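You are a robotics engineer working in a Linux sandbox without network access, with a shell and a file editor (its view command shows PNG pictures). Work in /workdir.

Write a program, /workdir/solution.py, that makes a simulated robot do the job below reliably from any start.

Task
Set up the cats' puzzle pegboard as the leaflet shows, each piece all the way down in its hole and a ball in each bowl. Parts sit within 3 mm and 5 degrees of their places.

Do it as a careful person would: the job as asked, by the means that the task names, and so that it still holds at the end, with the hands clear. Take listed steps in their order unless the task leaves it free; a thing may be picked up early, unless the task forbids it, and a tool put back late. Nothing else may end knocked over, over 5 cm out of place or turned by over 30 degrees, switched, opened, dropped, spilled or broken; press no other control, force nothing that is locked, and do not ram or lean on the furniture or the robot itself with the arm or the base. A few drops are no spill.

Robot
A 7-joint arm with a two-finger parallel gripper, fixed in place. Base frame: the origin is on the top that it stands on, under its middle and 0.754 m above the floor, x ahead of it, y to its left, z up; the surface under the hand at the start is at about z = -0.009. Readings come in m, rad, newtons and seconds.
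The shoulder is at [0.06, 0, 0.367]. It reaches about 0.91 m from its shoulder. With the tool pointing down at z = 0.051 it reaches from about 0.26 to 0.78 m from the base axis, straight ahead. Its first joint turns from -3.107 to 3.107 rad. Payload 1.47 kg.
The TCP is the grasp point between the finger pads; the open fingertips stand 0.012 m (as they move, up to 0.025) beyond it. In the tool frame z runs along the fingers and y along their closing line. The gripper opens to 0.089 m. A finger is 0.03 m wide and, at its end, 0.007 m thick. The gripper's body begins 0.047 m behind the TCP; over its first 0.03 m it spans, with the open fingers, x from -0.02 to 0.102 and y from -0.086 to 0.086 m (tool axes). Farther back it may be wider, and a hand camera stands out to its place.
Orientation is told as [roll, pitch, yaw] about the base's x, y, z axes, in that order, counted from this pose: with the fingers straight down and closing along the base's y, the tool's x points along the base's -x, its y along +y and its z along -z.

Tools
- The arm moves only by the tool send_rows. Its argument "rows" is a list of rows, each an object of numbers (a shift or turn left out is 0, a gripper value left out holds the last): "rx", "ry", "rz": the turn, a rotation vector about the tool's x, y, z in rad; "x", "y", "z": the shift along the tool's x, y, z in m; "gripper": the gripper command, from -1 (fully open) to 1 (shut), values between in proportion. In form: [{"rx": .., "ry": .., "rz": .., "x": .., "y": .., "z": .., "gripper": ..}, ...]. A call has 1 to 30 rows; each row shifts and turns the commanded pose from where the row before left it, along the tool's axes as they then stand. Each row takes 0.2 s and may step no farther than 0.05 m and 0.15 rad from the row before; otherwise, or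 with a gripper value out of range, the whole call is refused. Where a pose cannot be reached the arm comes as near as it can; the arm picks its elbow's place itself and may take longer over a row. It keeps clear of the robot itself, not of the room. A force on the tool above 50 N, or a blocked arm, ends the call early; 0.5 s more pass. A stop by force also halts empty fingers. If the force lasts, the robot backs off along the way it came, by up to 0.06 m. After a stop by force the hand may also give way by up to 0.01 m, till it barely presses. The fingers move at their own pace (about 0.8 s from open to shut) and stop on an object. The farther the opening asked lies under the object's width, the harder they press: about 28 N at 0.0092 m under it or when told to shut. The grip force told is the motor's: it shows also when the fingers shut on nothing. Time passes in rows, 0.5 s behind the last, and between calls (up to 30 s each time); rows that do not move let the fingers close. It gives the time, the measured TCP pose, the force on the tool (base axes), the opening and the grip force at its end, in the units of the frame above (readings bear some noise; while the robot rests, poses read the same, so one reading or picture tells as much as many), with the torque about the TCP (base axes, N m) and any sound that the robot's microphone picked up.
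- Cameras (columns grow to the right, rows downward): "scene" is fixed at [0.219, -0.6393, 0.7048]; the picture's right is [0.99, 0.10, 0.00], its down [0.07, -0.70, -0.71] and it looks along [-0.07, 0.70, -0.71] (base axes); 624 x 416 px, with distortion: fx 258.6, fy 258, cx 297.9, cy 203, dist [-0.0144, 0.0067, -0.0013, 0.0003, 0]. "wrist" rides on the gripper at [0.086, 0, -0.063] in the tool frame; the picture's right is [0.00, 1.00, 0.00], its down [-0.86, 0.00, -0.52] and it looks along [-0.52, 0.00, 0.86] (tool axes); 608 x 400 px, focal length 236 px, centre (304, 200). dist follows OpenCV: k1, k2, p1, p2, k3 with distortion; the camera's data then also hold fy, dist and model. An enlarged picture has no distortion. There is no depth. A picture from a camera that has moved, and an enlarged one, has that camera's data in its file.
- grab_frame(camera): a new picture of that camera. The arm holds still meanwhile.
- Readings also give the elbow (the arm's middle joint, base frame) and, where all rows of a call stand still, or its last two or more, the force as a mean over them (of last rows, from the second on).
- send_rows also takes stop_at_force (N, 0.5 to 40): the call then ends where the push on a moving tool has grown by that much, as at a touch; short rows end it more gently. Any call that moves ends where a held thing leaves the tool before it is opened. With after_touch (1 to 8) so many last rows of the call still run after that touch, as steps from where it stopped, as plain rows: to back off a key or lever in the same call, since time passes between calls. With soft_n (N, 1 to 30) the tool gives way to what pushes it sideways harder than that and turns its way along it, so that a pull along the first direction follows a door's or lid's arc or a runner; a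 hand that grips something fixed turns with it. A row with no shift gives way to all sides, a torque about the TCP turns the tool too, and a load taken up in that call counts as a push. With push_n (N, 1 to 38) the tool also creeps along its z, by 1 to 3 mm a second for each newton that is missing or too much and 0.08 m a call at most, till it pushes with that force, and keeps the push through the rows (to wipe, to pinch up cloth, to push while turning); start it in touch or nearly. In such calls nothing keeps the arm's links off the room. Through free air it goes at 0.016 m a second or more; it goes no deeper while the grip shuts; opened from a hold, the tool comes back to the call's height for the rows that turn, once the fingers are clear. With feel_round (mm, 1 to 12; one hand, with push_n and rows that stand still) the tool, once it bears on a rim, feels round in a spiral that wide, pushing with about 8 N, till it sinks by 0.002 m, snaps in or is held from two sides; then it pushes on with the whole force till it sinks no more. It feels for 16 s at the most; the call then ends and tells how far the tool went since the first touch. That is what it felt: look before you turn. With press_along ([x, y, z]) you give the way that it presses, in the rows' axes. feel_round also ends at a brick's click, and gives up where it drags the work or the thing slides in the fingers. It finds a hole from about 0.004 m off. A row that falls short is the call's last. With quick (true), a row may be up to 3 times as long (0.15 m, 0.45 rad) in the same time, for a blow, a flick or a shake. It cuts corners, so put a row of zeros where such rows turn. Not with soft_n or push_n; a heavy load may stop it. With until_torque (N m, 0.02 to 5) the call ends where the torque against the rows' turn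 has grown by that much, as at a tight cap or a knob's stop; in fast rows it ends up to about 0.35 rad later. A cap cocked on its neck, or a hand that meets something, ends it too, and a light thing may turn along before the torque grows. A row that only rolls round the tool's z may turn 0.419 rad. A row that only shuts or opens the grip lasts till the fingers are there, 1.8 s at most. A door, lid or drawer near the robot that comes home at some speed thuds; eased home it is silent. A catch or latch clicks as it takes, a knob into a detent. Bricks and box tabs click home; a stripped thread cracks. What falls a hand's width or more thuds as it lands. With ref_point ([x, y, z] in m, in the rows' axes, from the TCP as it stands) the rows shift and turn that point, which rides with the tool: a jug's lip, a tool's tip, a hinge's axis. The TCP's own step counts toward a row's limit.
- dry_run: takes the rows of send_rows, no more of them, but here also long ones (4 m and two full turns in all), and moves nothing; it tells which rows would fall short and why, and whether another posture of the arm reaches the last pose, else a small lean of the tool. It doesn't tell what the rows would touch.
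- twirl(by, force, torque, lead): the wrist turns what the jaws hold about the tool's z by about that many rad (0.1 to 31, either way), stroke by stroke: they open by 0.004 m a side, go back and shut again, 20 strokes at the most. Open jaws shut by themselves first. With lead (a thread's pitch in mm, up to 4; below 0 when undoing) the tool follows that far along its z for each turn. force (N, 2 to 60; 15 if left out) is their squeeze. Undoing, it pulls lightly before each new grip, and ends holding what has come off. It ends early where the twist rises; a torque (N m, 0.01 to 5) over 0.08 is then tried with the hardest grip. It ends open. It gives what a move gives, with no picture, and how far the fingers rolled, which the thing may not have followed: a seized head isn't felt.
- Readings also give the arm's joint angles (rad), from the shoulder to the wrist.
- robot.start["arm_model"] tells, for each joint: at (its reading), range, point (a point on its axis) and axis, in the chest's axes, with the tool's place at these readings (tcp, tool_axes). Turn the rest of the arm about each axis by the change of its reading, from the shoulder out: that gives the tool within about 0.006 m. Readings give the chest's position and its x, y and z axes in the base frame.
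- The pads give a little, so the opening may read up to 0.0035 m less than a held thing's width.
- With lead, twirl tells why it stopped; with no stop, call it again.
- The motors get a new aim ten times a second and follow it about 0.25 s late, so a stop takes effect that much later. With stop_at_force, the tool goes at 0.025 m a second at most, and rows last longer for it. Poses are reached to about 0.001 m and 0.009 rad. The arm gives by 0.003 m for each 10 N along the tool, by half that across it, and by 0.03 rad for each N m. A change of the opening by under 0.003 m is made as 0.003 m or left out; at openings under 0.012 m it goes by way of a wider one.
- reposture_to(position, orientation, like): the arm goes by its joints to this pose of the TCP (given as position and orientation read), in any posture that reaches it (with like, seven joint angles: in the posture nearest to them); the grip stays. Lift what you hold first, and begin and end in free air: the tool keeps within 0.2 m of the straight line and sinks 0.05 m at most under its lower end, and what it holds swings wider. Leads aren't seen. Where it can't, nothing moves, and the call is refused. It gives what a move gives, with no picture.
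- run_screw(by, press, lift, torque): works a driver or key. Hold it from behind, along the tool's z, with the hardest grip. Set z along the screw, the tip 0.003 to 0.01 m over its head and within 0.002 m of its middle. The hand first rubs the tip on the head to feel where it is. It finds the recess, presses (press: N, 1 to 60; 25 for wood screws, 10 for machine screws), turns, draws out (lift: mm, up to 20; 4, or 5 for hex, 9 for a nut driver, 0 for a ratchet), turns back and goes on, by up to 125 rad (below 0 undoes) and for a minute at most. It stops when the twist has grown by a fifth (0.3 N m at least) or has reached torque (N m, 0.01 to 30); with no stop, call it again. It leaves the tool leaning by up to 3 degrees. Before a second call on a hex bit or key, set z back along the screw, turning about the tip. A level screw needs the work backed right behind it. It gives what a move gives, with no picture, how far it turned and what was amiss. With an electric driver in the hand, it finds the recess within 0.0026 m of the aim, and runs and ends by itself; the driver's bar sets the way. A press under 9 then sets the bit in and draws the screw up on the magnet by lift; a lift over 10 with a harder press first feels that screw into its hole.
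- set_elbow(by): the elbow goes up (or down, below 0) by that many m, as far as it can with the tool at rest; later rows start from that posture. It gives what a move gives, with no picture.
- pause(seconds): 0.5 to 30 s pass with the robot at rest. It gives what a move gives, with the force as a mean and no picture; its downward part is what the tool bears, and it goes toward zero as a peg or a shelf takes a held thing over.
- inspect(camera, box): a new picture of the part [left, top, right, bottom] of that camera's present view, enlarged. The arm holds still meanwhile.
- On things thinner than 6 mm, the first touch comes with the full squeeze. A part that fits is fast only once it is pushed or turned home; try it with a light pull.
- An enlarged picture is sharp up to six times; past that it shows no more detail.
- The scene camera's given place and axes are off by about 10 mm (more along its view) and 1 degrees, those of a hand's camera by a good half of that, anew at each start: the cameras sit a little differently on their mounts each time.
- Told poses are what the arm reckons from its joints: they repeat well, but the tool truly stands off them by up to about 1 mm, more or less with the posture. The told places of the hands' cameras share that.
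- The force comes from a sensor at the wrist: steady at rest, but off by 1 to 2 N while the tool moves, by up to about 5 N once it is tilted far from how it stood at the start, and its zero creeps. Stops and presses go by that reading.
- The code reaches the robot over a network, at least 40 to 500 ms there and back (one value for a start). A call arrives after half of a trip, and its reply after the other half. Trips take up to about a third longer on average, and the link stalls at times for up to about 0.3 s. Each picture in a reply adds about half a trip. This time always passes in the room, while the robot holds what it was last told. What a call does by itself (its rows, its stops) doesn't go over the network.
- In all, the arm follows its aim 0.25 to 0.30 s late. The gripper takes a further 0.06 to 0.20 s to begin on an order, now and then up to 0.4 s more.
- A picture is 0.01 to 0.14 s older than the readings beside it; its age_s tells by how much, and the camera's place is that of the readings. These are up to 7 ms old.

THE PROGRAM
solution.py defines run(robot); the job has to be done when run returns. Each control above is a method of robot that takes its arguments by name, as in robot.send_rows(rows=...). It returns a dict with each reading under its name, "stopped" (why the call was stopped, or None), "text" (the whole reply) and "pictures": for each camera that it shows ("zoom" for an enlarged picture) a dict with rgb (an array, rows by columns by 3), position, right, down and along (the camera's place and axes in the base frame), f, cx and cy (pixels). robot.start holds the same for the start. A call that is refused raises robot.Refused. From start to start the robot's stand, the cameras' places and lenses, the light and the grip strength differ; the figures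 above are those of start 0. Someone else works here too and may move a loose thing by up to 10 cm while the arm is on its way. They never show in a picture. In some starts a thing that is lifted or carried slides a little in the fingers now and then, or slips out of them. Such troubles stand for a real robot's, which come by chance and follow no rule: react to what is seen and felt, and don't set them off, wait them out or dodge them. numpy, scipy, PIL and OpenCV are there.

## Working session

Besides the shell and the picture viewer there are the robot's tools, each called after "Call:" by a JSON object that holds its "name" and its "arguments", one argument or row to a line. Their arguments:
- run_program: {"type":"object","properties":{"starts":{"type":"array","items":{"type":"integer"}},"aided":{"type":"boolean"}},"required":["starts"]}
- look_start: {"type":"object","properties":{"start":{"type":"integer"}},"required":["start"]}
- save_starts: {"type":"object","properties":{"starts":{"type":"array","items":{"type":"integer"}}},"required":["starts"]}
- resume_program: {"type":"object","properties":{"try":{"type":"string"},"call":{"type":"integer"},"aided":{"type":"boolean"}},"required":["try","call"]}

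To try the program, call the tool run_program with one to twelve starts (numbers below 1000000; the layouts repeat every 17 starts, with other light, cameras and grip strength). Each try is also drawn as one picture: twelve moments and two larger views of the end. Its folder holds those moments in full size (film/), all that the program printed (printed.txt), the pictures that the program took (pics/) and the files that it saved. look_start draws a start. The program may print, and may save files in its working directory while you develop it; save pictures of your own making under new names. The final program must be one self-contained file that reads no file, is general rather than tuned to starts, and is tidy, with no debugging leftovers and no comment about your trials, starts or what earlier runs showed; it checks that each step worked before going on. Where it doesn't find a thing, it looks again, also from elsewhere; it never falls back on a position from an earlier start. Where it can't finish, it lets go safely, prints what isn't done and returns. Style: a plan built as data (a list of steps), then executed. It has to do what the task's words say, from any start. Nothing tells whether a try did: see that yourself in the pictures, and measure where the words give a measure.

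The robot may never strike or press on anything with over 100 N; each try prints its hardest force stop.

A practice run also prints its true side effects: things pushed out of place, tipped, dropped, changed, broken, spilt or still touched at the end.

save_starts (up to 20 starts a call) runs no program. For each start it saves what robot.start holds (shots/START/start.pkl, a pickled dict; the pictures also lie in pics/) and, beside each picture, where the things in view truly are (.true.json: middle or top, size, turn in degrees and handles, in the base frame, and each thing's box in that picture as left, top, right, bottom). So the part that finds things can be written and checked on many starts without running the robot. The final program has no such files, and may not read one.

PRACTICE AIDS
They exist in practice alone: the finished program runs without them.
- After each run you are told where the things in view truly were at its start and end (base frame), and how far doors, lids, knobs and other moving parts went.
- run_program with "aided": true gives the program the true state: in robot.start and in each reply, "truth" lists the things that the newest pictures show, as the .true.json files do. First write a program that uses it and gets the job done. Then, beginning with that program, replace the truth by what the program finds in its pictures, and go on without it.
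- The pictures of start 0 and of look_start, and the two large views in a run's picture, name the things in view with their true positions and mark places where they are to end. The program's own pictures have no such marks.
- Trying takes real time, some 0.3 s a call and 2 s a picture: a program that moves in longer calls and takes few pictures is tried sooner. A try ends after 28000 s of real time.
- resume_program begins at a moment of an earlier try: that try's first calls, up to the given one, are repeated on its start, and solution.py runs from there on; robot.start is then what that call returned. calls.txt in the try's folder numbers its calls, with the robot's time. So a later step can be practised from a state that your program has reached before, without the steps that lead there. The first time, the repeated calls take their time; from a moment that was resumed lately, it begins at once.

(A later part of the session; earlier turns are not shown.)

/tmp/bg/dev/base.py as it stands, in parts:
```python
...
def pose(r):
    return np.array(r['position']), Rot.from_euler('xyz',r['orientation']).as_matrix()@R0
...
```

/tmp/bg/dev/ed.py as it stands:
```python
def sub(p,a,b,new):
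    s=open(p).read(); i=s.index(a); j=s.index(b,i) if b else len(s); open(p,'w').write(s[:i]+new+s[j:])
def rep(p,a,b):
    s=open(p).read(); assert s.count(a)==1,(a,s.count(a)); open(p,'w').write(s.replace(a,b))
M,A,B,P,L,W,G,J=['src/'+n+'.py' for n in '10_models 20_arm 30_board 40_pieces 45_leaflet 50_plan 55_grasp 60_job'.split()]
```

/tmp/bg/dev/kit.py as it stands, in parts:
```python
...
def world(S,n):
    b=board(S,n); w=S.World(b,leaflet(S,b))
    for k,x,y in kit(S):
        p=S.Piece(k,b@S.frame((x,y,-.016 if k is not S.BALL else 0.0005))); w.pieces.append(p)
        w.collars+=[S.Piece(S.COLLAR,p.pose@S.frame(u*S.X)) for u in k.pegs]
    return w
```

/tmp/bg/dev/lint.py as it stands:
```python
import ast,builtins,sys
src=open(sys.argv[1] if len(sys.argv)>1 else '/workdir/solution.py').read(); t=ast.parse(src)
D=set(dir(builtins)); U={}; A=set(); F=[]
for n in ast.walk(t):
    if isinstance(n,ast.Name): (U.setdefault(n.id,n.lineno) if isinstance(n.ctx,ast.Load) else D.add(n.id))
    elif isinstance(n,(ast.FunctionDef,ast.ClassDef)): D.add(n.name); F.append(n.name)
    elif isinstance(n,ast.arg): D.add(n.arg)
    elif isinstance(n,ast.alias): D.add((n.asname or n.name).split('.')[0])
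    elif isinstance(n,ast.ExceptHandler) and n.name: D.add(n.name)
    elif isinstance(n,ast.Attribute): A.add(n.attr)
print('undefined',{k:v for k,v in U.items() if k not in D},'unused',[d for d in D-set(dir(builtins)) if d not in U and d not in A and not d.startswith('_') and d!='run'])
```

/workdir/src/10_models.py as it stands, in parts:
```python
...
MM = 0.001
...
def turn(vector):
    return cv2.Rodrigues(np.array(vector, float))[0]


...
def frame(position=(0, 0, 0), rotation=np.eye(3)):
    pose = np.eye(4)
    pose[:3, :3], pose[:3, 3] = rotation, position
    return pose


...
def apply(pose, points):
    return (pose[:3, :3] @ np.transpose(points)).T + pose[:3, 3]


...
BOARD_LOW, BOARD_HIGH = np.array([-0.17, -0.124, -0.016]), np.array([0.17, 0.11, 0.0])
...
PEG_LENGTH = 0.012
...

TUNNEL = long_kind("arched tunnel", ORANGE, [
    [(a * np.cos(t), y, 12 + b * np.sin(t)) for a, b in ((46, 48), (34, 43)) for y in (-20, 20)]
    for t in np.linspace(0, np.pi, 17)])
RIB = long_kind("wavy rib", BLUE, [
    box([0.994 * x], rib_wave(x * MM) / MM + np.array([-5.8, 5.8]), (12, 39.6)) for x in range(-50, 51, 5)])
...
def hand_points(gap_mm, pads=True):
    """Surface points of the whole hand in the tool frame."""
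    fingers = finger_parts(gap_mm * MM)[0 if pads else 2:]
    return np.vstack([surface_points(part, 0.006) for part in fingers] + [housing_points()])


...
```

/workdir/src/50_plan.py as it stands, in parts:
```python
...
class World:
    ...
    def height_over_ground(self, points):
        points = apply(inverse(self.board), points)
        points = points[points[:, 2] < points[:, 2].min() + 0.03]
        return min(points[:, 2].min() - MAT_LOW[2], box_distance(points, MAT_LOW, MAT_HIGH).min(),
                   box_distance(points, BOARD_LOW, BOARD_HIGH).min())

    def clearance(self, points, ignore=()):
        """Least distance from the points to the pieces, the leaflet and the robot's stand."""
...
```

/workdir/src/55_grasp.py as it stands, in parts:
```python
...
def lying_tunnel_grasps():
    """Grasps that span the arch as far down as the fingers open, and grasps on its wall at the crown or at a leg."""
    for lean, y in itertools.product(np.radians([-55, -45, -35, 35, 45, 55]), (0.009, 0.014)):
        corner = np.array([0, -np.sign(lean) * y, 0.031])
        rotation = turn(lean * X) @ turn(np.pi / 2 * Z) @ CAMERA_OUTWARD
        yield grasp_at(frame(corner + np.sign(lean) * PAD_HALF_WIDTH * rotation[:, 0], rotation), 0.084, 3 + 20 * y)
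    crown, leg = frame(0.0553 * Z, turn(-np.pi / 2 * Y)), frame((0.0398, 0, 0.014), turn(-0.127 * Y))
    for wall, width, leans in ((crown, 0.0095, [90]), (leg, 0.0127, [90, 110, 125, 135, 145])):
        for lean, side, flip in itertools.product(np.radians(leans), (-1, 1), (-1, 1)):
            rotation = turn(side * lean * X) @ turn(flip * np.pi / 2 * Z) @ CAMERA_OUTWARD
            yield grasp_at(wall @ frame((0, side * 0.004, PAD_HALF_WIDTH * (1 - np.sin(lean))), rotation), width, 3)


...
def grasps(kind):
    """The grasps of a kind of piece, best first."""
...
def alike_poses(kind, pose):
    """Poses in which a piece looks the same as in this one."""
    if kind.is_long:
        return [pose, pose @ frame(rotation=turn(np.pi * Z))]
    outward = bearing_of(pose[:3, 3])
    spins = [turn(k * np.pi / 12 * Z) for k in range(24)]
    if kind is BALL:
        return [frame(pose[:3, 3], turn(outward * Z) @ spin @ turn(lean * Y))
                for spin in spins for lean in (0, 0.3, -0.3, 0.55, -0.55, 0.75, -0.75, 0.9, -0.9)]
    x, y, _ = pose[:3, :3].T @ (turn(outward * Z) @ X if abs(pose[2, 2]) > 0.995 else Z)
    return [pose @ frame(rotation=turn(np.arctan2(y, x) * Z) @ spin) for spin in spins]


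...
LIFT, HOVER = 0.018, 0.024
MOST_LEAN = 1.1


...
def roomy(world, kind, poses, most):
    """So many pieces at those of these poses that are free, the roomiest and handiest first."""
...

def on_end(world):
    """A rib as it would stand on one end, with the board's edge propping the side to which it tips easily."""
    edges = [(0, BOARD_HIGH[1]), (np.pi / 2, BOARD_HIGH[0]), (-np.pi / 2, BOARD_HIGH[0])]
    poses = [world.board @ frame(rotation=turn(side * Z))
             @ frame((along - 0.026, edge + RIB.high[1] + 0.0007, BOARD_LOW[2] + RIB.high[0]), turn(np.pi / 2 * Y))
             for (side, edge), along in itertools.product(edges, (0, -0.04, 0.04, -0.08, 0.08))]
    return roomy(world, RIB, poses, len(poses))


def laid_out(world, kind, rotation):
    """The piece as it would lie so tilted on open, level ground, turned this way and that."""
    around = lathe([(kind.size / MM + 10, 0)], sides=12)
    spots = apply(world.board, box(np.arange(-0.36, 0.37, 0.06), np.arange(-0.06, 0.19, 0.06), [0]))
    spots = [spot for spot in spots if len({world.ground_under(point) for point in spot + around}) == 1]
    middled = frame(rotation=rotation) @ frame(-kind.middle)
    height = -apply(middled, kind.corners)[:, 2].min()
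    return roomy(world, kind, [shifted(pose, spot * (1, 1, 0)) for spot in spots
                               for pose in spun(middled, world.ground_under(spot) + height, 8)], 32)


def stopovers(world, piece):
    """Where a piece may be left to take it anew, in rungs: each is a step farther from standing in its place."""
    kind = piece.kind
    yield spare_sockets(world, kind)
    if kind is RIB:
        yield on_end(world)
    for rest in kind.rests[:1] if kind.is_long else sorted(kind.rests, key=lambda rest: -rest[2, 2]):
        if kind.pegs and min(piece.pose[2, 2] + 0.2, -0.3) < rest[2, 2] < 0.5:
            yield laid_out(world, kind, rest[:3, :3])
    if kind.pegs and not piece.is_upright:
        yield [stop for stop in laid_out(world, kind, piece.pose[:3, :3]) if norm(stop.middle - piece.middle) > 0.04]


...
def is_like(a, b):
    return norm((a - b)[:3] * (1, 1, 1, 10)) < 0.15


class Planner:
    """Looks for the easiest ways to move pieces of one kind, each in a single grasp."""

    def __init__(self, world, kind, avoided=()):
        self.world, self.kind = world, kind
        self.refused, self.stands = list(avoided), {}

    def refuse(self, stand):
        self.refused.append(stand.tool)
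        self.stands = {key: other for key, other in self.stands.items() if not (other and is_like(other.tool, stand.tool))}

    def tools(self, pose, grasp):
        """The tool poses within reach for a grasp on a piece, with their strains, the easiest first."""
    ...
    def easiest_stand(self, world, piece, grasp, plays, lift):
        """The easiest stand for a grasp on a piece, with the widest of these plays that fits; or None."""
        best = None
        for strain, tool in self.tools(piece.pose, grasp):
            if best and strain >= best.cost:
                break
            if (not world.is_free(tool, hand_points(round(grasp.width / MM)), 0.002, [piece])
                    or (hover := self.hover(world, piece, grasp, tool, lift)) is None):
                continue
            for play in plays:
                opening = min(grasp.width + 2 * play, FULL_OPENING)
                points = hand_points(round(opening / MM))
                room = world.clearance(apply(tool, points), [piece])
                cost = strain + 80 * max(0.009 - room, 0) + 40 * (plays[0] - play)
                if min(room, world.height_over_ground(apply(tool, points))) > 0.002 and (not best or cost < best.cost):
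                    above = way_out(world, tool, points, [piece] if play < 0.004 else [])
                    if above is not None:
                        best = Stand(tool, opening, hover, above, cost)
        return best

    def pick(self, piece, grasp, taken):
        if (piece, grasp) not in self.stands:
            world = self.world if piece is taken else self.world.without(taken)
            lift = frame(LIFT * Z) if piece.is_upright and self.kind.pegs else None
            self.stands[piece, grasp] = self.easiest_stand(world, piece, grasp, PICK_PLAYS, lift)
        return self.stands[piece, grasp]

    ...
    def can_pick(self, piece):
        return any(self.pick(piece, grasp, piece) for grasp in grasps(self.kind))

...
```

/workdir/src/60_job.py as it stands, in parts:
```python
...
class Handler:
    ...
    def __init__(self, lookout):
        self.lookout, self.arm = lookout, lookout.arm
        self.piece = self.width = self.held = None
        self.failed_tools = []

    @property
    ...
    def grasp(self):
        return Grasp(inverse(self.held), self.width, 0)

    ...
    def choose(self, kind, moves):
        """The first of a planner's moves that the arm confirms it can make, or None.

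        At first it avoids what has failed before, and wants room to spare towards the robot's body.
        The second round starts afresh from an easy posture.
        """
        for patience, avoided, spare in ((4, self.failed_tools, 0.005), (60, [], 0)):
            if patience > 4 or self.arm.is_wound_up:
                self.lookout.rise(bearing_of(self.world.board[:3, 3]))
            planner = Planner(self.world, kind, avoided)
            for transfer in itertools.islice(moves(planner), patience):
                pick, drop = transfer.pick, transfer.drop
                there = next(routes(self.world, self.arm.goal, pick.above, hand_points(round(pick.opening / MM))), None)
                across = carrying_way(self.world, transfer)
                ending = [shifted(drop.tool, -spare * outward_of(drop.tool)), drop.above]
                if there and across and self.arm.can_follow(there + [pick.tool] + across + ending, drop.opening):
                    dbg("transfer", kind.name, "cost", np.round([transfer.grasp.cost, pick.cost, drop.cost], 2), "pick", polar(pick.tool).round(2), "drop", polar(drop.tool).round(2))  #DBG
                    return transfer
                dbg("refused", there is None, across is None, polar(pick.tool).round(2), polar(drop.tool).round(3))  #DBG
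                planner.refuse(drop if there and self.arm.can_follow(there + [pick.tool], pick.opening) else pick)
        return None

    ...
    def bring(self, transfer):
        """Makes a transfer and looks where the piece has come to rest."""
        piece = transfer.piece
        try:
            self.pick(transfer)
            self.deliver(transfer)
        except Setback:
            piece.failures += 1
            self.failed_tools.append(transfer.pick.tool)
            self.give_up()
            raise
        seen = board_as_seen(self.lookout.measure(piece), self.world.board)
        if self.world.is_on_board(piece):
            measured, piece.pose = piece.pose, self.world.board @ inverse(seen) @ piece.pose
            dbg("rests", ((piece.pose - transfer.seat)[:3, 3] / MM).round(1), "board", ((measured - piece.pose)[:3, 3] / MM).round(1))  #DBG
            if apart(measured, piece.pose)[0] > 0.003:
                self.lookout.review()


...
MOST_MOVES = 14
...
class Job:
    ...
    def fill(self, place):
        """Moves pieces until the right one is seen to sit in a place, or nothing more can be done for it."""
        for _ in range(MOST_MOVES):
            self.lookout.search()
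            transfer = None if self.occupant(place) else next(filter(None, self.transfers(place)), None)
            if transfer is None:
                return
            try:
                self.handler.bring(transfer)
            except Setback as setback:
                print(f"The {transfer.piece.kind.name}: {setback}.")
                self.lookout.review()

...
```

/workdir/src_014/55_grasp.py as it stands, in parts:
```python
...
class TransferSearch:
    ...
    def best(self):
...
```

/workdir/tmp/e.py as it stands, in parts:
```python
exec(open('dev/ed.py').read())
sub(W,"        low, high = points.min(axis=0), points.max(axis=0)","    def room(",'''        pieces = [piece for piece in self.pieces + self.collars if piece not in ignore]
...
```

```bash
cd /workdir && export OMP_NUM_THREADS=1 OPENBLAS_NUM_THREADS=1 && python - <<'E'
exec(open('dev/ed.py').read())
sub(G,'''    """Grasps that span the arch''','    crown, leg =','''    """Grasps on the tunnel's wall, at the crown or at a leg."""
''')
rep(G,"(crown, 0.0095, [90])","(crown, 0.0095, [70, 90, 110])")
rep(G,"(1 - np.sin(lean))), rotation), width, 3)","(1 - np.sin(lean))), rotation), width, 4 - np.sin(lean))")
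sub(G,'def on_end(world):','def laid_out(','''def propped(world, kind):
    """A rib on one end or the tunnel aslant, with the board's edge propping the side to which it tips easily."""
    stance = {RIB: frame((-0.026, RIB.high[1], RIB.high[0]), turn(np.pi / 2 * Y)),
              TUNNEL: frame(0.012 * Y, turn(0.645 * X)) @ frame((0, TUNNEL.high[1], -PEG_LENGTH))}[kind]
    edges = [(0, BOARD_HIGH[1]), (np.pi / 2, BOARD_HIGH[0]), (-np.pi / 2, BOARD_HIGH[0])]
    poses = [world.board @ frame(rotation=turn(side * Z)) @ frame((along, edge + 0.0007, BOARD_LOW[2])) @ stance
             for (side, edge), along in itertools.product(edges, (0, -0.035, 0.035, -0.07, 0.07))]
    return roomy(world, kind, poses, len(poses))


''')
sub(G,'    if kind is RIB:\n        yield on_end','            yield laid_out(world, kind, rest','''    if kind.is_long:
        yield propped(world, kind)
    for rest in sorted(kind.rests, key=lambda rest: -rest[2, 2]):
        if kind.pegs and min(piece.pose[2, 2] + 0.2, -0.3) < rest[2, 2] < (0.2 if kind.is_long else 0.5):
''')
rep(G,"hand_points(round(grasp.width / MM)), 0.002, [piece])","hand_points(round(grasp.width / MM)), LEAST_ROOM, [piece])")
sub(G,'                room = world.clearance(apply(tool, points), [piece])','                    above = way_out','''                room = world.clearance(apply(tool, points), [piece])
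                least = min(room, world.height_over_ground(apply(tool, points)))
                cost = strain + 80 * max(0.009 - room, 0) + 800 * max(0.0024 - least, 0) + 40 * (plays[0] - play)
                if least > LEAST_ROOM and (not best or cost < best.cost):
''')
rep(G,"MOST_LEAN = 1.1\n","MOST_LEAN, LEAST_ROOM = 1.1, 0.0006\n")
# failure memory
sub(G,'    def __init__(self, world, kind, avoided=()):','    def refuse(','''    def __init__(self, world, kind, failed=()):
        self.world, self.kind = world, kind
        self.refused, self.stands = [transfer.pick.tool for transfer in failed], {}
        self.grasps = [grasp for grasp in grasps(kind) if sum(is_like(grasp.tool, each.grasp.tool) for each in failed) < 2]

''')
s=open(G).read(); i=s.index('class Planner'); open(G,'w').write(s[:i]+s[i:].replace('grasps(self.kind)','self.grasps'))
rep(G,'''each in a single grasp."""''','''each in a single grasp.

    It keeps off the stands of the transfers that have failed, and off the grasps that have failed twice.
    """''')
rep(J,"        self.failed_tools = []\n","        self.failed = []\n")
rep(J,"((4, self.failed_tools, 0.005)","((4, self.failed, 0.005)")
rep(J,"self.failed_tools.append(transfer.pick.tool)","self.failed.append(transfer)")
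rep(J,'''        for _ in range(MOST_MOVES):
''','''        self.handler.failed.clear()
        for _ in range(MOST_MOVES):
''')
E
./mk.sh dev/e11.py; python dev/lint.py; (python dev/simdrop.py "range(2000,2018)" 0 > /tmp/a.txt 2>&1 &  python dev/simdrop.py "range(2018,2036)" 0 > /tmp/b.txt 2>&1; wait); cat /tmp/a.txt /tmp/b.txt | sed 's/arched tunnel//' | cut -c1-190
```

```text
undefined {} unused []
FAIL 2000 L4  t174 at [168. -42.]: stop174(3.6,45/45,6s) NONE(3s)
OK   2001 L0  t90 at [157. -74.]: stop90(3.0,0/0,5s) stop37(4.7,0/53,1s) seat(3.5,46/30,6s)
FAIL 2002 L14  t174 at [116. -69.]: stop174(3.6,45/45,5s) NONE(4s)
FAIL 2003 L13  t90 at [243.  10.]: NONE(4s)
FAIL 2004 L12  t174 at [212.  20.]: NONE(5s)
OK   2005 L5  t90 at [154. -21.]: stop37(4.7,0/53,1s)
FAIL 2006 L2  t174 at [144. -90.]: stop174(3.7,37/35,5s) NONE(4s)
OK   2007 L6  t90 at [100. -76.]: stop90(3.0,0/0,4s) stop37(4.6,0/53,1s)
FAIL 2008 L11  t174 at [110. -46.]: NONE(4s)
OK   2009 L15  t90 at [154.   9.]: stop37(4.6,0/53,1s) seat(3.4,41/20,5s)
OK   2010 L13  t90 at [151. -28.]: stop37(4.7,0/53,0s)
OK   2011 L12  t90 at [ 75. -66.]: stop90(3.0,0/0,6s) stop37(4.6,0/53,2s) seat(4.9,52/40,5s)
OK   2012 L14  t90 at [257.  33.]: stop37(5.0,0/53,1s) seat(1.9,38/10,5s)
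OK   2013 L8  t90 at [220.  31.]: stop37(4.9,0/53,1s)
FAIL 2014 L6  t174 at [158. -36.]: stop174(3.7,37/37,4s) NONE(4s)
OK   2015 L13  t90 at [156. -82.]: stop37(4.6,0/53,1s)
FAIL 2016 L3  t174 at [154. -56.]: stop174(3.7,37/35,5s) NONE(4s)
FAIL 2017 L7  t174 at [220.   9.]: NONE(4s)
OK   2018 L5  t90 at [169. -17.]: stop37(4.7,0/53,3s)
OK   2019 L5  t90 at [145. -29.]: stop37(4.6,0/53,1s)
FAIL 2020 L0  t174 at [147. -32.]: stop174(3.7,37/35,5s) NONE(4s)
OK   2021 L12  t90 at [306.  44.]: stop37(4.7,0/53,2s) seat(4.9,52/40,6s)
FAIL 2022 L12  t174 at [372.  63.]: NONE(5s)
FAIL 2023 L8  t174 at [ 70. -57.]: NONE(4s)
FAIL 2024 L4  t174 at [145. -69.]: stop174(3.6,45/45,4s) NONE(3s)
OK   2025 L7  t90 at [ 99. -49.]: stop37(4.6,0/53,1s)
OK   2026 L14  t90 at [ 131. -114.]: stop90(3.0,0/0,5s) stop37(4.6,0/53,1s) seat(1.9,38/10,5s)
FAIL 2027 L10  t90 at [284. -42.]: NONE(4s)
OK   2028 L9  t90 at [275.  35.]: stop37(5.1,0/53,1s)
OK   2029 L4  t90 at [254.  40.]: stop37(5.0,0/53,1s)
OK   2030 L1  t90 at [163.  20.]: stop37(4.4,0/53,1s)
FAIL 2031 L10  t174 at [  81. -102.]: stop174(3.6,45/45,4s) NONE(4s)
FAIL 2032 L6  t174 at [ 90. -61.]: stop174(3.6,45/45,4s) NONE(3s)
OK   2033 L15  t90 at [119. -94.]: stop90(3.1,20/20,4s) stop37(4.6,0/53,1s) seat(3.4,41/20,6s)
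OK   2034 L7  t90 at [138. -68.]: stop37(4.6,0/53,1s)
OK   2035 L5  t90 at [109. -35.]: stop37(4.7,0/53,1s)
```

```bash
cd /workdir && wc -l src/*.py && cat src/50_plan.py
```

```text
   362 src/10_models.py
   143 src/20_arm.py
   225 src/30_board.py
   236 src/40_pieces.py
   113 src/45_leaflet.py
   167 src/50_plan.py
   379 src/55_grasp.py
   536 src/60_job.py
  2161 total
# ---------------------------------------------------------------- room to move

ABOVE_ALL = 0.27


@dataclass
class World:
    """What is known of the table: the board, the leaflet's stand, the pieces and their collars."""
    board: np.ndarray
    leaflet: np.ndarray = None
    pieces: list = field(default_factory=list)
    collars: list = field(default_factory=list)

    @property
    def mat(self):
        return self.board[2, 3] + BOARD_LOW[2]

    def without(self, piece):
        return replace(self, pieces=[other for other in self.pieces if other is not piece])

    def solids(self):
        return self.pieces + self.collars + [Piece(BOARD, self.board)]

    def ground_under(self, point):
        spot = apply(inverse(self.board), point)[:2]
        tops = [high[2] for low, high in ((BOARD_LOW, BOARD_HIGH), (MAT_LOW, MAT_HIGH)) if box_distance(spot, low[:2], high[:2]) < 0]
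        return self.board[2, 3] + max(tops, default=MAT_LOW[2])

    def is_on_board(self, piece):
        return self.ground_under(piece.middle) > self.mat

    def is_vacant(self, point, kind):
        """Whether no piece of this kind is known to have its middle about there."""
        return all(norm(piece.middle - point) > 0.015 for piece in self.pieces if piece.kind is kind)

    def at_rest(self, kind, pose, eye):
        """Takes out what one picture judges poorly: a piece that all but stands or touches the ground does so."""
        middle = apply(pose, kind.middle)
        heights = [self.height_over_ground(apply(pose, kind.corners))]
        if kind.pegs and Piece(kind, pose).is_upright:
            pose = frame(middle, turn(turn_between(pose[:3, 2], Z))) @ shifted(pose, -middle)
            heights = [pose[2, 3] - self.ground_under(middle) + depth for depth in (0, PEG_LENGTH)]
        height = min(heights, key=abs)
        LAST[0] = height  #DBG
        return shifted(pose, -height * (middle - eye) / (middle - eye)[2]) if abs(height) < 0.0025 else pose

    def is_open_table(self, point, eye):
        """Whether a point lies near the board and is not a drawing on the leaflet as seen from the eye."""
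        eye, ends = apply(inverse(self.leaflet), eye), apply(inverse(self.leaflet), [point])
        return norm(point - self.board[:3, 3]) < 0.7 and not pierced(faces(box(*zip(LEAFLET_LOW, LEAFLET_HIGH))), eye, ends)[0]

    def height_over_ground(self, points):
        points = apply(inverse(self.board), points)
        points = points[points[:, 2] < points[:, 2].min() + 0.03]
        return min(points[:, 2].min() - MAT_LOW[2], box_distance(points, MAT_LOW, MAT_HIGH).min(),
                   box_distance(points, BOARD_LOW, BOARD_HIGH).min())

    def clearance(self, points, ignore=()):
        """Least distance from the points to the pieces, the leaflet and the robot's stand."""
        least = min(box_distance(points, PLATE_LOW, PLATE_HIGH).min(),
                    norm(points[:, :2] - SHOULDER[:2], axis=1).min() - 0.066)
        if self.leaflet is None:
            least = min(least, points[:, 2].min() - self.mat - ABOVE_ALL)
        else:
            least = min(least, box_distance(apply(inverse(self.leaflet), points), LEAFLET_LOW, LEAFLET_HIGH).min())
        pieces = [piece for piece in self.pieces + self.collars if piece not in ignore]
        feet = np.reshape([piece.pose[:3, 3] for piece in pieces], (-1, 3))
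        for piece in itertools.compress(pieces, box_distance(feet, points.min(axis=0), points.max(axis=0)) < 0.085):
            near = points[np.sum((points - piece.middle) ** 2, axis=1) < (piece.kind.size + 0.02) ** 2]
            if len(near):
                least = min(least, piece.kind.distance(apply(inverse(piece.pose), near)))
        return least

    def room(self, tool, points, ignore=()):
        """Least distance from points in the tool frame to anything."""
        return min(self.height_over_ground(apply(tool, points)), self.clearance(apply(tool, points), ignore))

    def is_free(self, tool, points, margin, ignore=()):
        """Whether the arm reaches this pose and keeps the points (tool frame) and its wrist clear."""
        held = posture(tool)
        if held is None:
            return False
        points = apply(tool, np.vstack([points, apply(inverse(tool), held[1]) + WRIST_HOUSING]))
        return self.height_over_ground(points) > min(margin, 0.004) and self.clearance(points, ignore) > margin


WRIST_HOUSING = lathe([(65 * np.sin(t), 65 * np.cos(t)) for t in np.linspace(0.2, np.pi - 0.2, 8)], sides=14)


def polar(tool):
    """A tool pose as bearing, radius and height about the first joint, then lean (two numbers) and spin."""
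    x, y = tool[:2, 3] - SHOULDER[:2]
    bearing = np.arctan2(y, x)
    rotation = turn(-bearing * Z) @ tool[:3, :3]
    lean = turn_between(-Z, rotation[:, 2])
    upright = turn(-lean) @ rotation
    spin = np.arctan2(upright[1, 0], upright[0, 0])
    held = posture(tool)
    if held is not None:
        spin = wrap(spin + held[2]) - held[2]
    return np.array([bearing, np.hypot(x, y), tool[2, 3], lean[0], lean[1], spin])


def from_polar(bearing, radius, height, lean_x=0.0, lean_y=0.0, spin=0.0):
    position = (SHOULDER[0] + radius * np.cos(bearing), radius * np.sin(bearing), height)
    return frame(position, turn(bearing * Z) @ turn((lean_x, lean_y, 0)) @ turn(spin * Z) @ CAMERA_OUTWARD)


def climb(world, tool, rise, points, ignore=(), directions=(Z,)):
    """The pose so much higher that the hand reaches in a straight line, if need be slanting outward; or None."""
    if rise <= 0:
        return tool
    margin = min(0.0015, world.room(tool, points, ignore) - 0.0005)
    outward = outward_of(tool)
    for direction in [*directions, Z + 0.4 * outward, Z + outward, Z + 2 * outward, Z + 4 * outward]:
        shift = direction * rise / direction[2]
        shares = np.linspace(1, 0, int(norm(shift) / 0.015) + 2, endpoint=False) ** 1.5
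        if all(world.is_free(shifted(tool, share * shift), points, margin, ignore) for share in shares):
            return shifted(tool, shift)
    return None


def sweeps(world, start, end, points, ignore):
    """Free ways from pose to pose, straight or bent round the robot's stand."""
    a, b = polar(start), polar(end)
    count = int(max(1.15 * apart(start, end)[0] / 0.035, (abs(b[0] + b[5] - a[0] - a[5]) + norm((b - a)[3:5])) / 0.13)) + 1
    for arc in (0.5, 1.0, 1.6, 0.0, 2.5):
        way = []
        for share in np.arange(1, count) / count:
            pose = from_polar(*(a + share * (b - a)))
            straight = start[:3, 3] + share * (end[:3, 3] - start[:3, 3])
            pose[:3, 3] = straight + arc * (pose[:3, 3] - straight)
            from_ends = min(norm((pose - start)[:3, 3]), norm((pose - end)[:3, 3]))
            if not world.is_free(pose, points, min(0.014, 0.002 + 0.15 * from_ends), ignore):
                break
            way.append(pose)
        else:
            yield way


def routes(world, start, end, points, ignore=()):
    """Free ways up, across and down again for the hand and its load, the lower ones first."""
    for lift in (0.015, 0.03, 0.045, 0.06, 0.08, 0.11, 0.15, 0.22, 0):
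        floor = min(start[2, 3], end[2, 3]) + lift
        first, last = (climb(world, pose, floor - pose[2, 3], points, ignore) for pose in (start, end))
        for way in [] if first is None or last is None else sweeps(world, first, last, points, ignore):
            yield [first] * (first is not start) + way + [last] * (last is not end) + [end]


def viewpoints(world, target, distance, direction=-Z, spin=0.0):
    """Free tool poses from which the hand camera sees a point, nearest to the wanted line of sight first."""
    bearing = bearing_of(target)
    options = []
    slants = [np.zeros(3)] + [s * turn((bearing + k * np.pi / 4) * Z) @ Y for s in (0.25, 0.5, 0.8) for k in range(8)]
    for slant, twist, off_axis, scale in itertools.product(slants, (0, -0.5, 0.5, -1.1, 1.1), (0.1, 0.35), (1, 1.3)):
        sight = turn(slant) @ direction
        in_tool = CAMERA_MOUNT[:3, :3] @ turn(off_axis * X) @ Z
        rotation = turn((bearing + spin + twist) * Z) @ CAMERA_OUTWARD
        rotation = turn(turn_between(-Z, sight)) @ turn(turn_between(rotation @ in_tool, -Z)) @ rotation
        pose = frame(target - scale * distance * sight - rotation @ CAMERA_MOUNT[:3, 3], rotation)
        options.append((2 * norm(slant) + 0.4 * abs(twist) + off_axis + 1.5 * scale, pose))
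    for _, pose in sorted(options, key=lambda option: option[0]):
        held = posture(pose)
        if held and held[0] < 0.4 and pose[2, 3] > world.mat + 0.08 and world.is_free(pose, hand_points(89), 0.018):
            yield pose
```

```bash
cd /workdir && cat src/55_grasp.py
```

```text
# ---------------------------------------------------------------- grasps

@dataclass(eq=False)
class Grasp:
    """A way to hold a piece: the tool's pose in the piece's frame and the width between the pads."""
    tool: np.ndarray
    width: float
    cost: float


def between_pads(tip, points):
    """Which points lie between the pads, whose ends have their middle at the pose `tip`."""
    x, _, z = apply(inverse(tip), points).T
    return (abs(x) < PAD_HALF_WIDTH) & (z < 0) & (z > -PAD_LENGTH)


def round_hold(kind, tip):
    """The pads' pose, their distance and the grasp's weakness on a round piece; None where it would not hold."""
    width, low, high = kind.waist
    band = np.outer(np.arange(low + MM / 2, high, MM), Z)
    held = np.mean([between_pads(tip, band + aside * X).sum() for aside in (-2 * MM, 2 * MM)])
    aside = abs(apply(inverse(tip), band.mean(axis=0))[0])
    return (tip, width, 1.5 * max(1 - held / min(len(band), 18), 0) + 20 * aside) if held >= 4 else None


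def tunnel_hold(kind, tip):
    angles = np.linspace(0, np.pi, 135)
    arch = np.c_[0.04 * np.cos(angles), 0 * angles, PEG_LENGTH + 0.0455 * np.sin(angles)]
    held = arch[between_pads(nudged(tip, (0, 0, -0.004, 0, 0, 0)), arch) & between_pads(tip, arch)]
    return (tip, 2 * kind.high[1], max(1 - len(held) / 30, 0) + 20 * abs(held[:, 0].mean())) if len(held) > 15 else None


def rib_hold(kind, tip):
    """A wavy rib twists until it is narrowest between the pads, so the hand takes that twist beforehand."""
    side = box(np.arange(-0.05, 0.0505, MM), [0], np.arange(0.015, 0.038, 2 * MM))
    held = side[between_pads(tip, side)]
    if len(held) < 120:
        return None
    x = np.unique(held[:, 0])
    twists = np.arange(-0.5, 0.5, 0.01)
    across = np.outer(np.cos(twists), rib_wave(x)) - np.outer(np.sin(twists), x - tip[0, 3])
    widths = np.ptp(across, axis=1) + 0.012 * np.cos(twists)
    best = 10 + np.argmin(widths[10:-10])
    lever = (min(widths[best - 10], widths[best + 10]) - widths[best]) / 0.1
    twist = turn(twists[best] * Z)
    tip = frame(tip[:3, 3] + twist @ Y * (across[best].max() + across[best].min()) / 2, twist @ tip[:3, :3])
    weakness = max(1 - len(held) / 300, 0) + 20 * abs(held[:, 0].mean()) + 100 * max(0.005 - lever, 0)
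    return (tip, widths[best], weakness) if lever > 0.001 else None


def grasp_at(tip, width, cost):
    """The grasp whose pads' ends have their middle at the pose `tip`."""
    return Grasp(tip @ frame(-fingertip(width) * Z), width, cost)


def side_grasps(kind):
    """Grasps that close across a piece's y: from above and, for a piece that has fallen over, from all round."""
    hold, best_level = {TUNNEL: (tunnel_hold, 0.036), RIB: (rib_hold, 0.020), TOADSTOOL: (round_hold, 0.028),
                        BOWL: (round_hold, 0.024)}.get(kind, (round_hold, 0.016))
    for lean in np.radians([*range(-60, 61, 10), -45, 45, *range(80, 281, 20)]):
        for x, level in itertools.product(np.arange(-0.048, 0.049, 0.004), np.arange(0.008, 0.049, 0.004)):
            held = hold(kind, frame((x, 0, level + PAD_HALF_WIDTH * abs(np.sin(lean))), turn(lean * Y) @ CAMERA_OUTWARD))
            if held:
                tip, width, weakness = held
                too_low = 60 * max(min(best_level, 0.02) - level, 0) + (level < 0.014)
                yield grasp_at(tip, width, weakness + min(1.3 * lean ** 2, 3) + 15 * abs(level - best_level) + too_low)


def lying_rib_grasps():
    """Grasps on the top and bottom of a rib, between its pegs."""
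    for lean, x, flip in itertools.product(np.radians(np.arange(-60, 61, 15)), np.arange(-2, 3) * 0.006, (0, np.pi)):
        tip = frame((x, 0, PAD_HALF_WIDTH * abs(np.sin(lean)) - 0.006), turn(lean * Y) @ turn(flip * Z) @ CAMERA_OUTWARD)
        yield grasp_at(frame(0.026 * Z, turn(-np.pi / 2 * X)) @ tip, 0.028, 3 + 20 * abs(x))


def lying_tunnel_grasps():
    """Grasps on the tunnel's wall, at the crown or at a leg."""
    crown, leg = frame(0.0553 * Z, turn(-np.pi / 2 * Y)), frame((0.0398, 0, 0.014), turn(-0.127 * Y))
    for wall, width, leans in ((crown, 0.0095, [70, 90, 110]), (leg, 0.0127, [90, 110, 125, 135, 145])):
        for lean, side, flip in itertools.product(np.radians(leans), (-1, 1), (-1, 1)):
            rotation = turn(side * lean * X) @ turn(flip * np.pi / 2 * Z) @ CAMERA_OUTWARD
            yield grasp_at(wall @ frame((0, side * 0.004, PAD_HALF_WIDTH * (1 - np.sin(lean))), rotation), width, 4 - np.sin(lean))


def end_grasps(kind):
    """Grasps on the foot and the top of a round piece that lies against something."""
    for depth, aside, flip in itertools.product((0.006, 0.003, 0.001, -0.001), (0, -0.013, 0.013), (-1, 1)):
        tip = frame(kind.middle, turn(np.pi / 2 * Y)) @ frame((0, aside, depth), turn(flip * np.pi / 2 * Z))
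        yield grasp_at(tip, kind.high[2], 5 - 100 * depth + 20 * abs(aside))


def ball_grasps():
    for aside, depth, cost in ((0, 8, 0), (5, 6, 0.4), (-5, 6, 0.4), (9, 4, 1.0), (-9, 4, 1.0)):
        yield grasp_at(frame((aside * MM, 0, -depth * MM), CAMERA_OUTWARD), 2 * BALL_RADIUS, cost)


@lru_cache(maxsize=None)
def grasps(kind):
    """The grasps of a kind of piece, best first."""
    found = list(ball_grasps() if kind is BALL else side_grasps(kind))
    found += end_grasps(kind) if kind.waist else {RIB: lying_rib_grasps, TUNNEL: lying_tunnel_grasps}.get(kind, list)()
    found = [grasp for grasp in found if kind.distance(apply(grasp.tool, housing_points())) > 0.006
             and kind.distance(apply(grasp.tool, hand_points(round(grasp.width / MM) + 8))) > 0.0015]
    return sorted(found, key=lambda grasp: grasp.cost)


def alike_poses(kind, pose):
    """Poses in which a piece looks the same as in this one."""
    if kind.is_long:
        return [pose, pose @ frame(rotation=turn(np.pi * Z))]
    outward = bearing_of(pose[:3, 3])
    spins = [turn(k * np.pi / 12 * Z) for k in range(24)]
    if kind is BALL:
        return [frame(pose[:3, 3], turn(outward * Z) @ spin @ turn(lean * Y))
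                for spin in spins for lean in (0, 0.3, -0.3, 0.55, -0.55, 0.75, -0.75, 0.9, -0.9)]
    x, y, _ = pose[:3, :3].T @ (turn(outward * Z) @ X if abs(pose[2, 2]) > 0.995 else Z)
    return [pose @ frame(rotation=turn(np.arctan2(y, x) * Z) @ spin) for spin in spins]


@dataclass
class Stand:
    """Where the hand takes or leaves a piece, how wide it opens there, and where it passes laden and empty."""
    tool: np.ndarray
    opening: float
    hover: np.ndarray
    above: np.ndarray
    cost: float


@dataclass(eq=False)
class Transfer:
    piece: Piece
    seat: np.ndarray
    grasp: Grasp
    pick: Stand
    drop: Stand

    @property
    def cost(self):
        return self.grasp.cost + self.pick.cost + self.drop.cost + self.piece.failures


PICK_PLAYS, DROP_PLAYS = (0.008, 0.005, 0.003), (0.004, 0.0025)
LIFT, HOVER = 0.018, 0.024
MOST_LEAN, LEAST_ROOM = 1.1, 0.0006


def laden_points(kind, tool, width):
    """Surface points of the hand and of the piece that it holds, in the tool frame."""
    return np.vstack([hand_points(round(width / MM)), apply(inverse(tool), kind.points)])


def way_out(world, tool, points, ignore):
    """A pose clear above the pieces that the hand reaches from this one in a straight line, or None."""
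    rise = max(world.mat + 0.085 - apply(tool, points)[:, 2].min(), 0.04)
    slanting, backward = Z - tool[:3, 2], 0.05 * Z - tool[:3, 2]
    return climb(world, tool, rise, points, ignore, (slanting, backward, Z) if tool[2, 2] < -0.85 else (backward, slanting, Z))


def entry_lean(kind, seat):
    """The turn about its holes' mouths that a piece needs to get in past the robot's stand, if any."""
    mouth = seat @ frame(PEG_LENGTH * Z)
    raised = apply(seat, np.vstack([kind.points + PEG_LENGTH * Z, kind.points + HOVER * Z]))
    leans = [mouth @ frame(rotation=turn(0.07 * k * X)) @ inverse(mouth) for k in sorted(range(-5, 6), key=abs)]
    return next((lean for lean in leans if box_distance(apply(lean, raised), PLATE_LOW, PLATE_HIGH).min() > 0.0025), leans[0])


@lru_cache(maxsize=256)
def over(goal):
    return entry_lean(goal.kind, goal.pose) @ frame(HOVER * Z)


def release_pose(kind, seat, grasp):
    """Where a piece is let go: on its seat, or as near as the fingers' ends allow."""
    if kind.pegs and seat[2, 2] < 0.99:
        return seat
    lowest = apply(grasp.tool, finger_parts(grasp.width)[0])[:, 2].min()
    rim = BOWL.high[2] - BALL_IN_BOWL if kind is BALL else PEG_LENGTH
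    return shifted(seat, max(rim + 0.0025 - lowest, 0) * Z)


# ---------------------------------------------------------------- planning a transfer

def roomy(world, kind, poses, most):
    """So many pieces at those of these poses that are free, the roomiest and handiest first."""
    def drawback(piece):
        nearest = min((norm(other.middle - piece.middle) - other.kind.size for other in world.pieces), default=1)
        return abs(norm((piece.middle - SHOULDER)[:2]) - 0.4) - 2 * min(nearest - kind.size, 0.06)

    bare = replace(world, collars=[])
    free = [Piece(kind, pose) for pose in poses
            if (bare if pose[2, 2] > 0.99 else world).clearance(apply(pose, kind.points)) > 0.012]
    return sorted(free, key=drawback)[:most]


def spare_sockets(world, kind):
    """The piece as it would stand in holes or collars that are free."""
    holes = apply(world.board, HOLES - PEG_LENGTH * Z)
    collars = [collar.pose[:3, 3] for collar in world.collars]
    if not kind.is_long:
        return roomy(world, kind, [frame(spot) for spot in [*holes[::2], *collars]], 20 * len(kind.pegs))
    pairs = [pair for spots in (holes[::2], collars) for pair in itertools.combinations(spots, 2)]
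    return roomy(world, kind, [frame((a + b) / 2, turn(np.arctan2(*(b - a)[1::-1]) * Z))
                               for a, b in pairs if abs(norm(b - a) - 2 * PITCH) < 0.0003], 24)


def propped(world, kind):
    """A rib on one end or the tunnel aslant, with the board's edge propping the side to which it tips easily."""
    stance = {RIB: frame((-0.026, RIB.high[1], RIB.high[0]), turn(np.pi / 2 * Y)),
              TUNNEL: frame(0.012 * Y, turn(0.645 * X)) @ frame((0, TUNNEL.high[1], -PEG_LENGTH))}[kind]
    edges = [(0, BOARD_HIGH[1]), (np.pi / 2, BOARD_HIGH[0]), (-np.pi / 2, BOARD_HIGH[0])]
    poses = [world.board @ frame(rotation=turn(side * Z)) @ frame((along, edge + 0.0007, BOARD_LOW[2])) @ stance
             for (side, edge), along in itertools.product(edges, (0, -0.035, 0.035, -0.07, 0.07))]
    return roomy(world, kind, poses, len(poses))


def laid_out(world, kind, rotation):
    """The piece as it would lie so tilted on open, level ground, turned this way and that."""
    around = lathe([(kind.size / MM + 10, 0)], sides=12)
    spots = apply(world.board, box(np.arange(-0.36, 0.37, 0.06), np.arange(-0.06, 0.19, 0.06), [0]))
    spots = [spot for spot in spots if len({world.ground_under(point) for point in spot + around}) == 1]
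    middled = frame(rotation=rotation) @ frame(-kind.middle)
    height = -apply(middled, kind.corners)[:, 2].min()
    return roomy(world, kind, [shifted(pose, spot * (1, 1, 0)) for spot in spots
                               for pose in spun(middled, world.ground_under(spot) + height, 8)], 32)


def stopovers(world, piece):
    """Where a piece may be left to take it anew, in rungs: each is a step farther from standing in its place."""
    kind = piece.kind
    yield spare_sockets(world, kind)
    if kind.is_long:
        yield propped(world, kind)
    for rest in sorted(kind.rests, key=lambda rest: -rest[2, 2]):
        if kind.pegs and min(piece.pose[2, 2] + 0.2, -0.3) < rest[2, 2] < (0.2 if kind.is_long else 0.5):
            yield laid_out(world, kind, rest[:3, :3])
    if kind.pegs and not piece.is_upright:
        yield [stop for stop in laid_out(world, kind, piece.pose[:3, :3]) if norm(stop.middle - piece.middle) > 0.04]


def in_the_way(world, pieces):
    """The other pieces that stand close to these, the nearest first."""
    points = np.vstack([apply(piece.pose, piece.kind.points) for piece in pieces])
    gaps = {other: other.kind.distance(apply(inverse(other.pose), points)) for other in world.pieces if other not in pieces}
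    return [other for other in sorted(gaps, key=gaps.get)[:3] if gaps[other] < 0.05]


def is_like(a, b):
    return norm((a - b)[:3] * (1, 1, 1, 10)) < 0.15


class Planner:
    """Looks for the easiest ways to move pieces of one kind, each in a single grasp.

    It keeps off the stands of the transfers that have failed, and off the grasps that have failed twice.
    """

    def __init__(self, world, kind, failed=()):
        self.world, self.kind = world, kind
        self.refused, self.stands = [transfer.pick.tool for transfer in failed], {}
        self.grasps = [grasp for grasp in grasps(kind) if sum(is_like(grasp.tool, each.grasp.tool) for each in failed) < 2]

    def refuse(self, stand):
        self.refused.append(stand.tool)
        self.stands = {key: other for key, other in self.stands.items() if not (other and is_like(other.tool, stand.tool))}

    def tools(self, pose, grasp):
        """The tool poses within reach for a grasp on a piece, with their strains, the easiest first."""
        options = []
        for alike in alike_poses(self.kind, pose):
            tool = alike @ grasp.tool
            held = posture(tool) if tool[2, 2] < -np.cos(MOST_LEAN) else None
            if held and not any(is_like(tool, other) for other in self.refused):
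                lean = 1 + tool[2, 2]
                awkward = lean * (3 if self.kind is BALL else 0.5) + 5 * max(lean - 0.3, 0) + tool[2, 1] ** 2
                flat_sight = 4 * max(0.4 + 0.7 * (tool[2, 2] - tool[2, 0]), 0) * (pose[2, 2] > 0.99)
                options.append((held[0] + awkward + flat_sight, tool))
        return sorted(options, key=score_of)

    def points_down(self, piece, grasp):
        """A quick test whether the hand can come from above for this grasp."""
        up, approach = piece.pose[2, :3], grasp.tool[:3, 2]
        across = abs(up[:2] @ approach[:2]) if self.kind.is_long else np.hypot(*up[:2]) * np.hypot(*approach[:2])
        return across - up[2] * approach[2] > np.cos(MOST_LEAN) or self.kind is BALL

    def hover(self, world, piece, grasp, tool, lift):
        """The tool's pose once the piece is lifted so, or in any way if none is given; None if there is no room."""
        points = laden_points(self.kind, grasp.tool, grasp.width)
        if lift is None:
            return climb(world, tool, LIFT, points, [piece], [Z + aside for aside in (0, X / 2, Y / 2, -X / 2, -Y / 2)])
        return lift @ tool if world.is_free(lift @ tool, points, 0.002, [piece]) else None

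    def easiest_stand(self, world, piece, grasp, plays, lift):
        """The easiest stand for a grasp on a piece, with the widest of these plays that fits; or None."""
        best = None
        for strain, tool in self.tools(piece.pose, grasp):
            if best and strain >= best.cost:
                break
            if (not world.is_free(tool, hand_points(round(grasp.width / MM)), LEAST_ROOM, [piece])
                    or (hover := self.hover(world, piece, grasp, tool, lift)) is None):
                continue
            for play in plays:
                opening = min(grasp.width + 2 * play, FULL_OPENING)
                points = hand_points(round(opening / MM))
                room = world.clearance(apply(tool, points), [piece])
                least = min(room, world.height_over_ground(apply(tool, points)))
                cost = strain + 80 * max(0.009 - room, 0) + 800 * max(0.0024 - least, 0) + 40 * (plays[0] - play)
                if least > LEAST_ROOM and (not best or cost < best.cost):
                    above = way_out(world, tool, points, [piece] if play < 0.004 else [])
                    if above is not None:
                        best = Stand(tool, opening, hover, above, cost)
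        return best

    def pick(self, piece, grasp, taken):
        if (piece, grasp) not in self.stands:
            world = self.world if piece is taken else self.world.without(taken)
            lift = frame(LIFT * Z) if piece.is_upright and self.kind.pegs else None
            self.stands[piece, grasp] = self.easiest_stand(world, piece, grasp, PICK_PLAYS, lift)
        return self.stands[piece, grasp]

    def drop(self, goal, grasp, taken):
        taken = taken if norm(taken.middle - goal.middle) < 0.15 else None
        if (goal, grasp, taken) not in self.stands:
            placed = Piece(self.kind, release_pose(self.kind, goal.pose, grasp))
            self.stands[goal, grasp, taken] = self.easiest_stand(self.world.without(taken), placed, grasp, DROP_PLAYS, over(goal))
        return self.stands[goal, grasp, taken]

    def can_pick(self, piece):
        return any(self.pick(piece, grasp, piece) for grasp in self.grasps)

    def direct(self, pieces, goal):
        """The easiest transfer of one of these pieces to a goal, or None."""
        best = None
        for grasp, piece in itertools.product(self.grasps, pieces):
            if best and 2 * grasp.cost > best.cost + best.grasp.cost:
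                break
            pick = self.points_down(piece, grasp) and self.points_down(goal, grasp) and self.pick(piece, grasp, piece)
            if pick and (drop := self.drop(goal, grasp, piece)):
                transfer = Transfer(piece, goal.pose, grasp, pick, drop)
                best = transfer if not best or transfer.cost < best.cost else best
        return best

    def leads_on(self, piece, stop, goal):
        """Whether a piece that is left at a stopover can readily be taken from there to a goal."""
        suitable = (grasp for grasp in self.grasps
                    if self.points_down(stop, grasp) and self.points_down(goal, grasp) and self.drop(goal, grasp, piece))
        return any(self.pick(stop, grasp, piece) for grasp in itertools.islice(suitable, 150))

    def moves(self, pieces, seat):
        """Transfers that bring one of the pieces to a seat, then those to stopovers from which it can get there."""
        goal = Piece(self.kind, seat)
        yield from itertools.islice(iter(lambda: self.direct(pieces, goal), None), 25)
        for piece in filter(self.can_pick, pieces):
            onward = [goal]
            for rung in stopovers(self.world.without(piece), piece):
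                useful = (stop for stop in rung if any(self.leads_on(piece, stop, later) for later in onward))
                useful = list(itertools.islice(useful, 10))
                for stop in useful:
                    yield from itertools.islice(iter(lambda: self.direct([piece], stop), None), 3)
                onward = useful[:2] + onward

    def moves_aside(self, piece, spots):
        """Transfers that take a piece well away from these spots."""
        world = self.world.without(piece)
        stops = spare_sockets(world, self.kind)
        if not (self.kind.pegs and piece.is_upright):
            stops += laid_out(world, self.kind, piece.pose[:3, :3])
        for stop in stops:
            if norm(spots - stop.middle, axis=1).min() > 0.08 + self.kind.size:
                yield from itertools.islice(iter(lambda: self.direct([piece], stop), None), 3)


def carrying_way(world, transfer):
    """The way of a piece from just out of its collar to just over its seat, or None."""
    points = laden_points(transfer.piece.kind, transfer.grasp.tool, transfer.grasp.width)
    way = next(routes(world, transfer.pick.hover, transfer.drop.hover, points, [transfer.piece]), None)
    return way and [transfer.pick.hover] + way
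```

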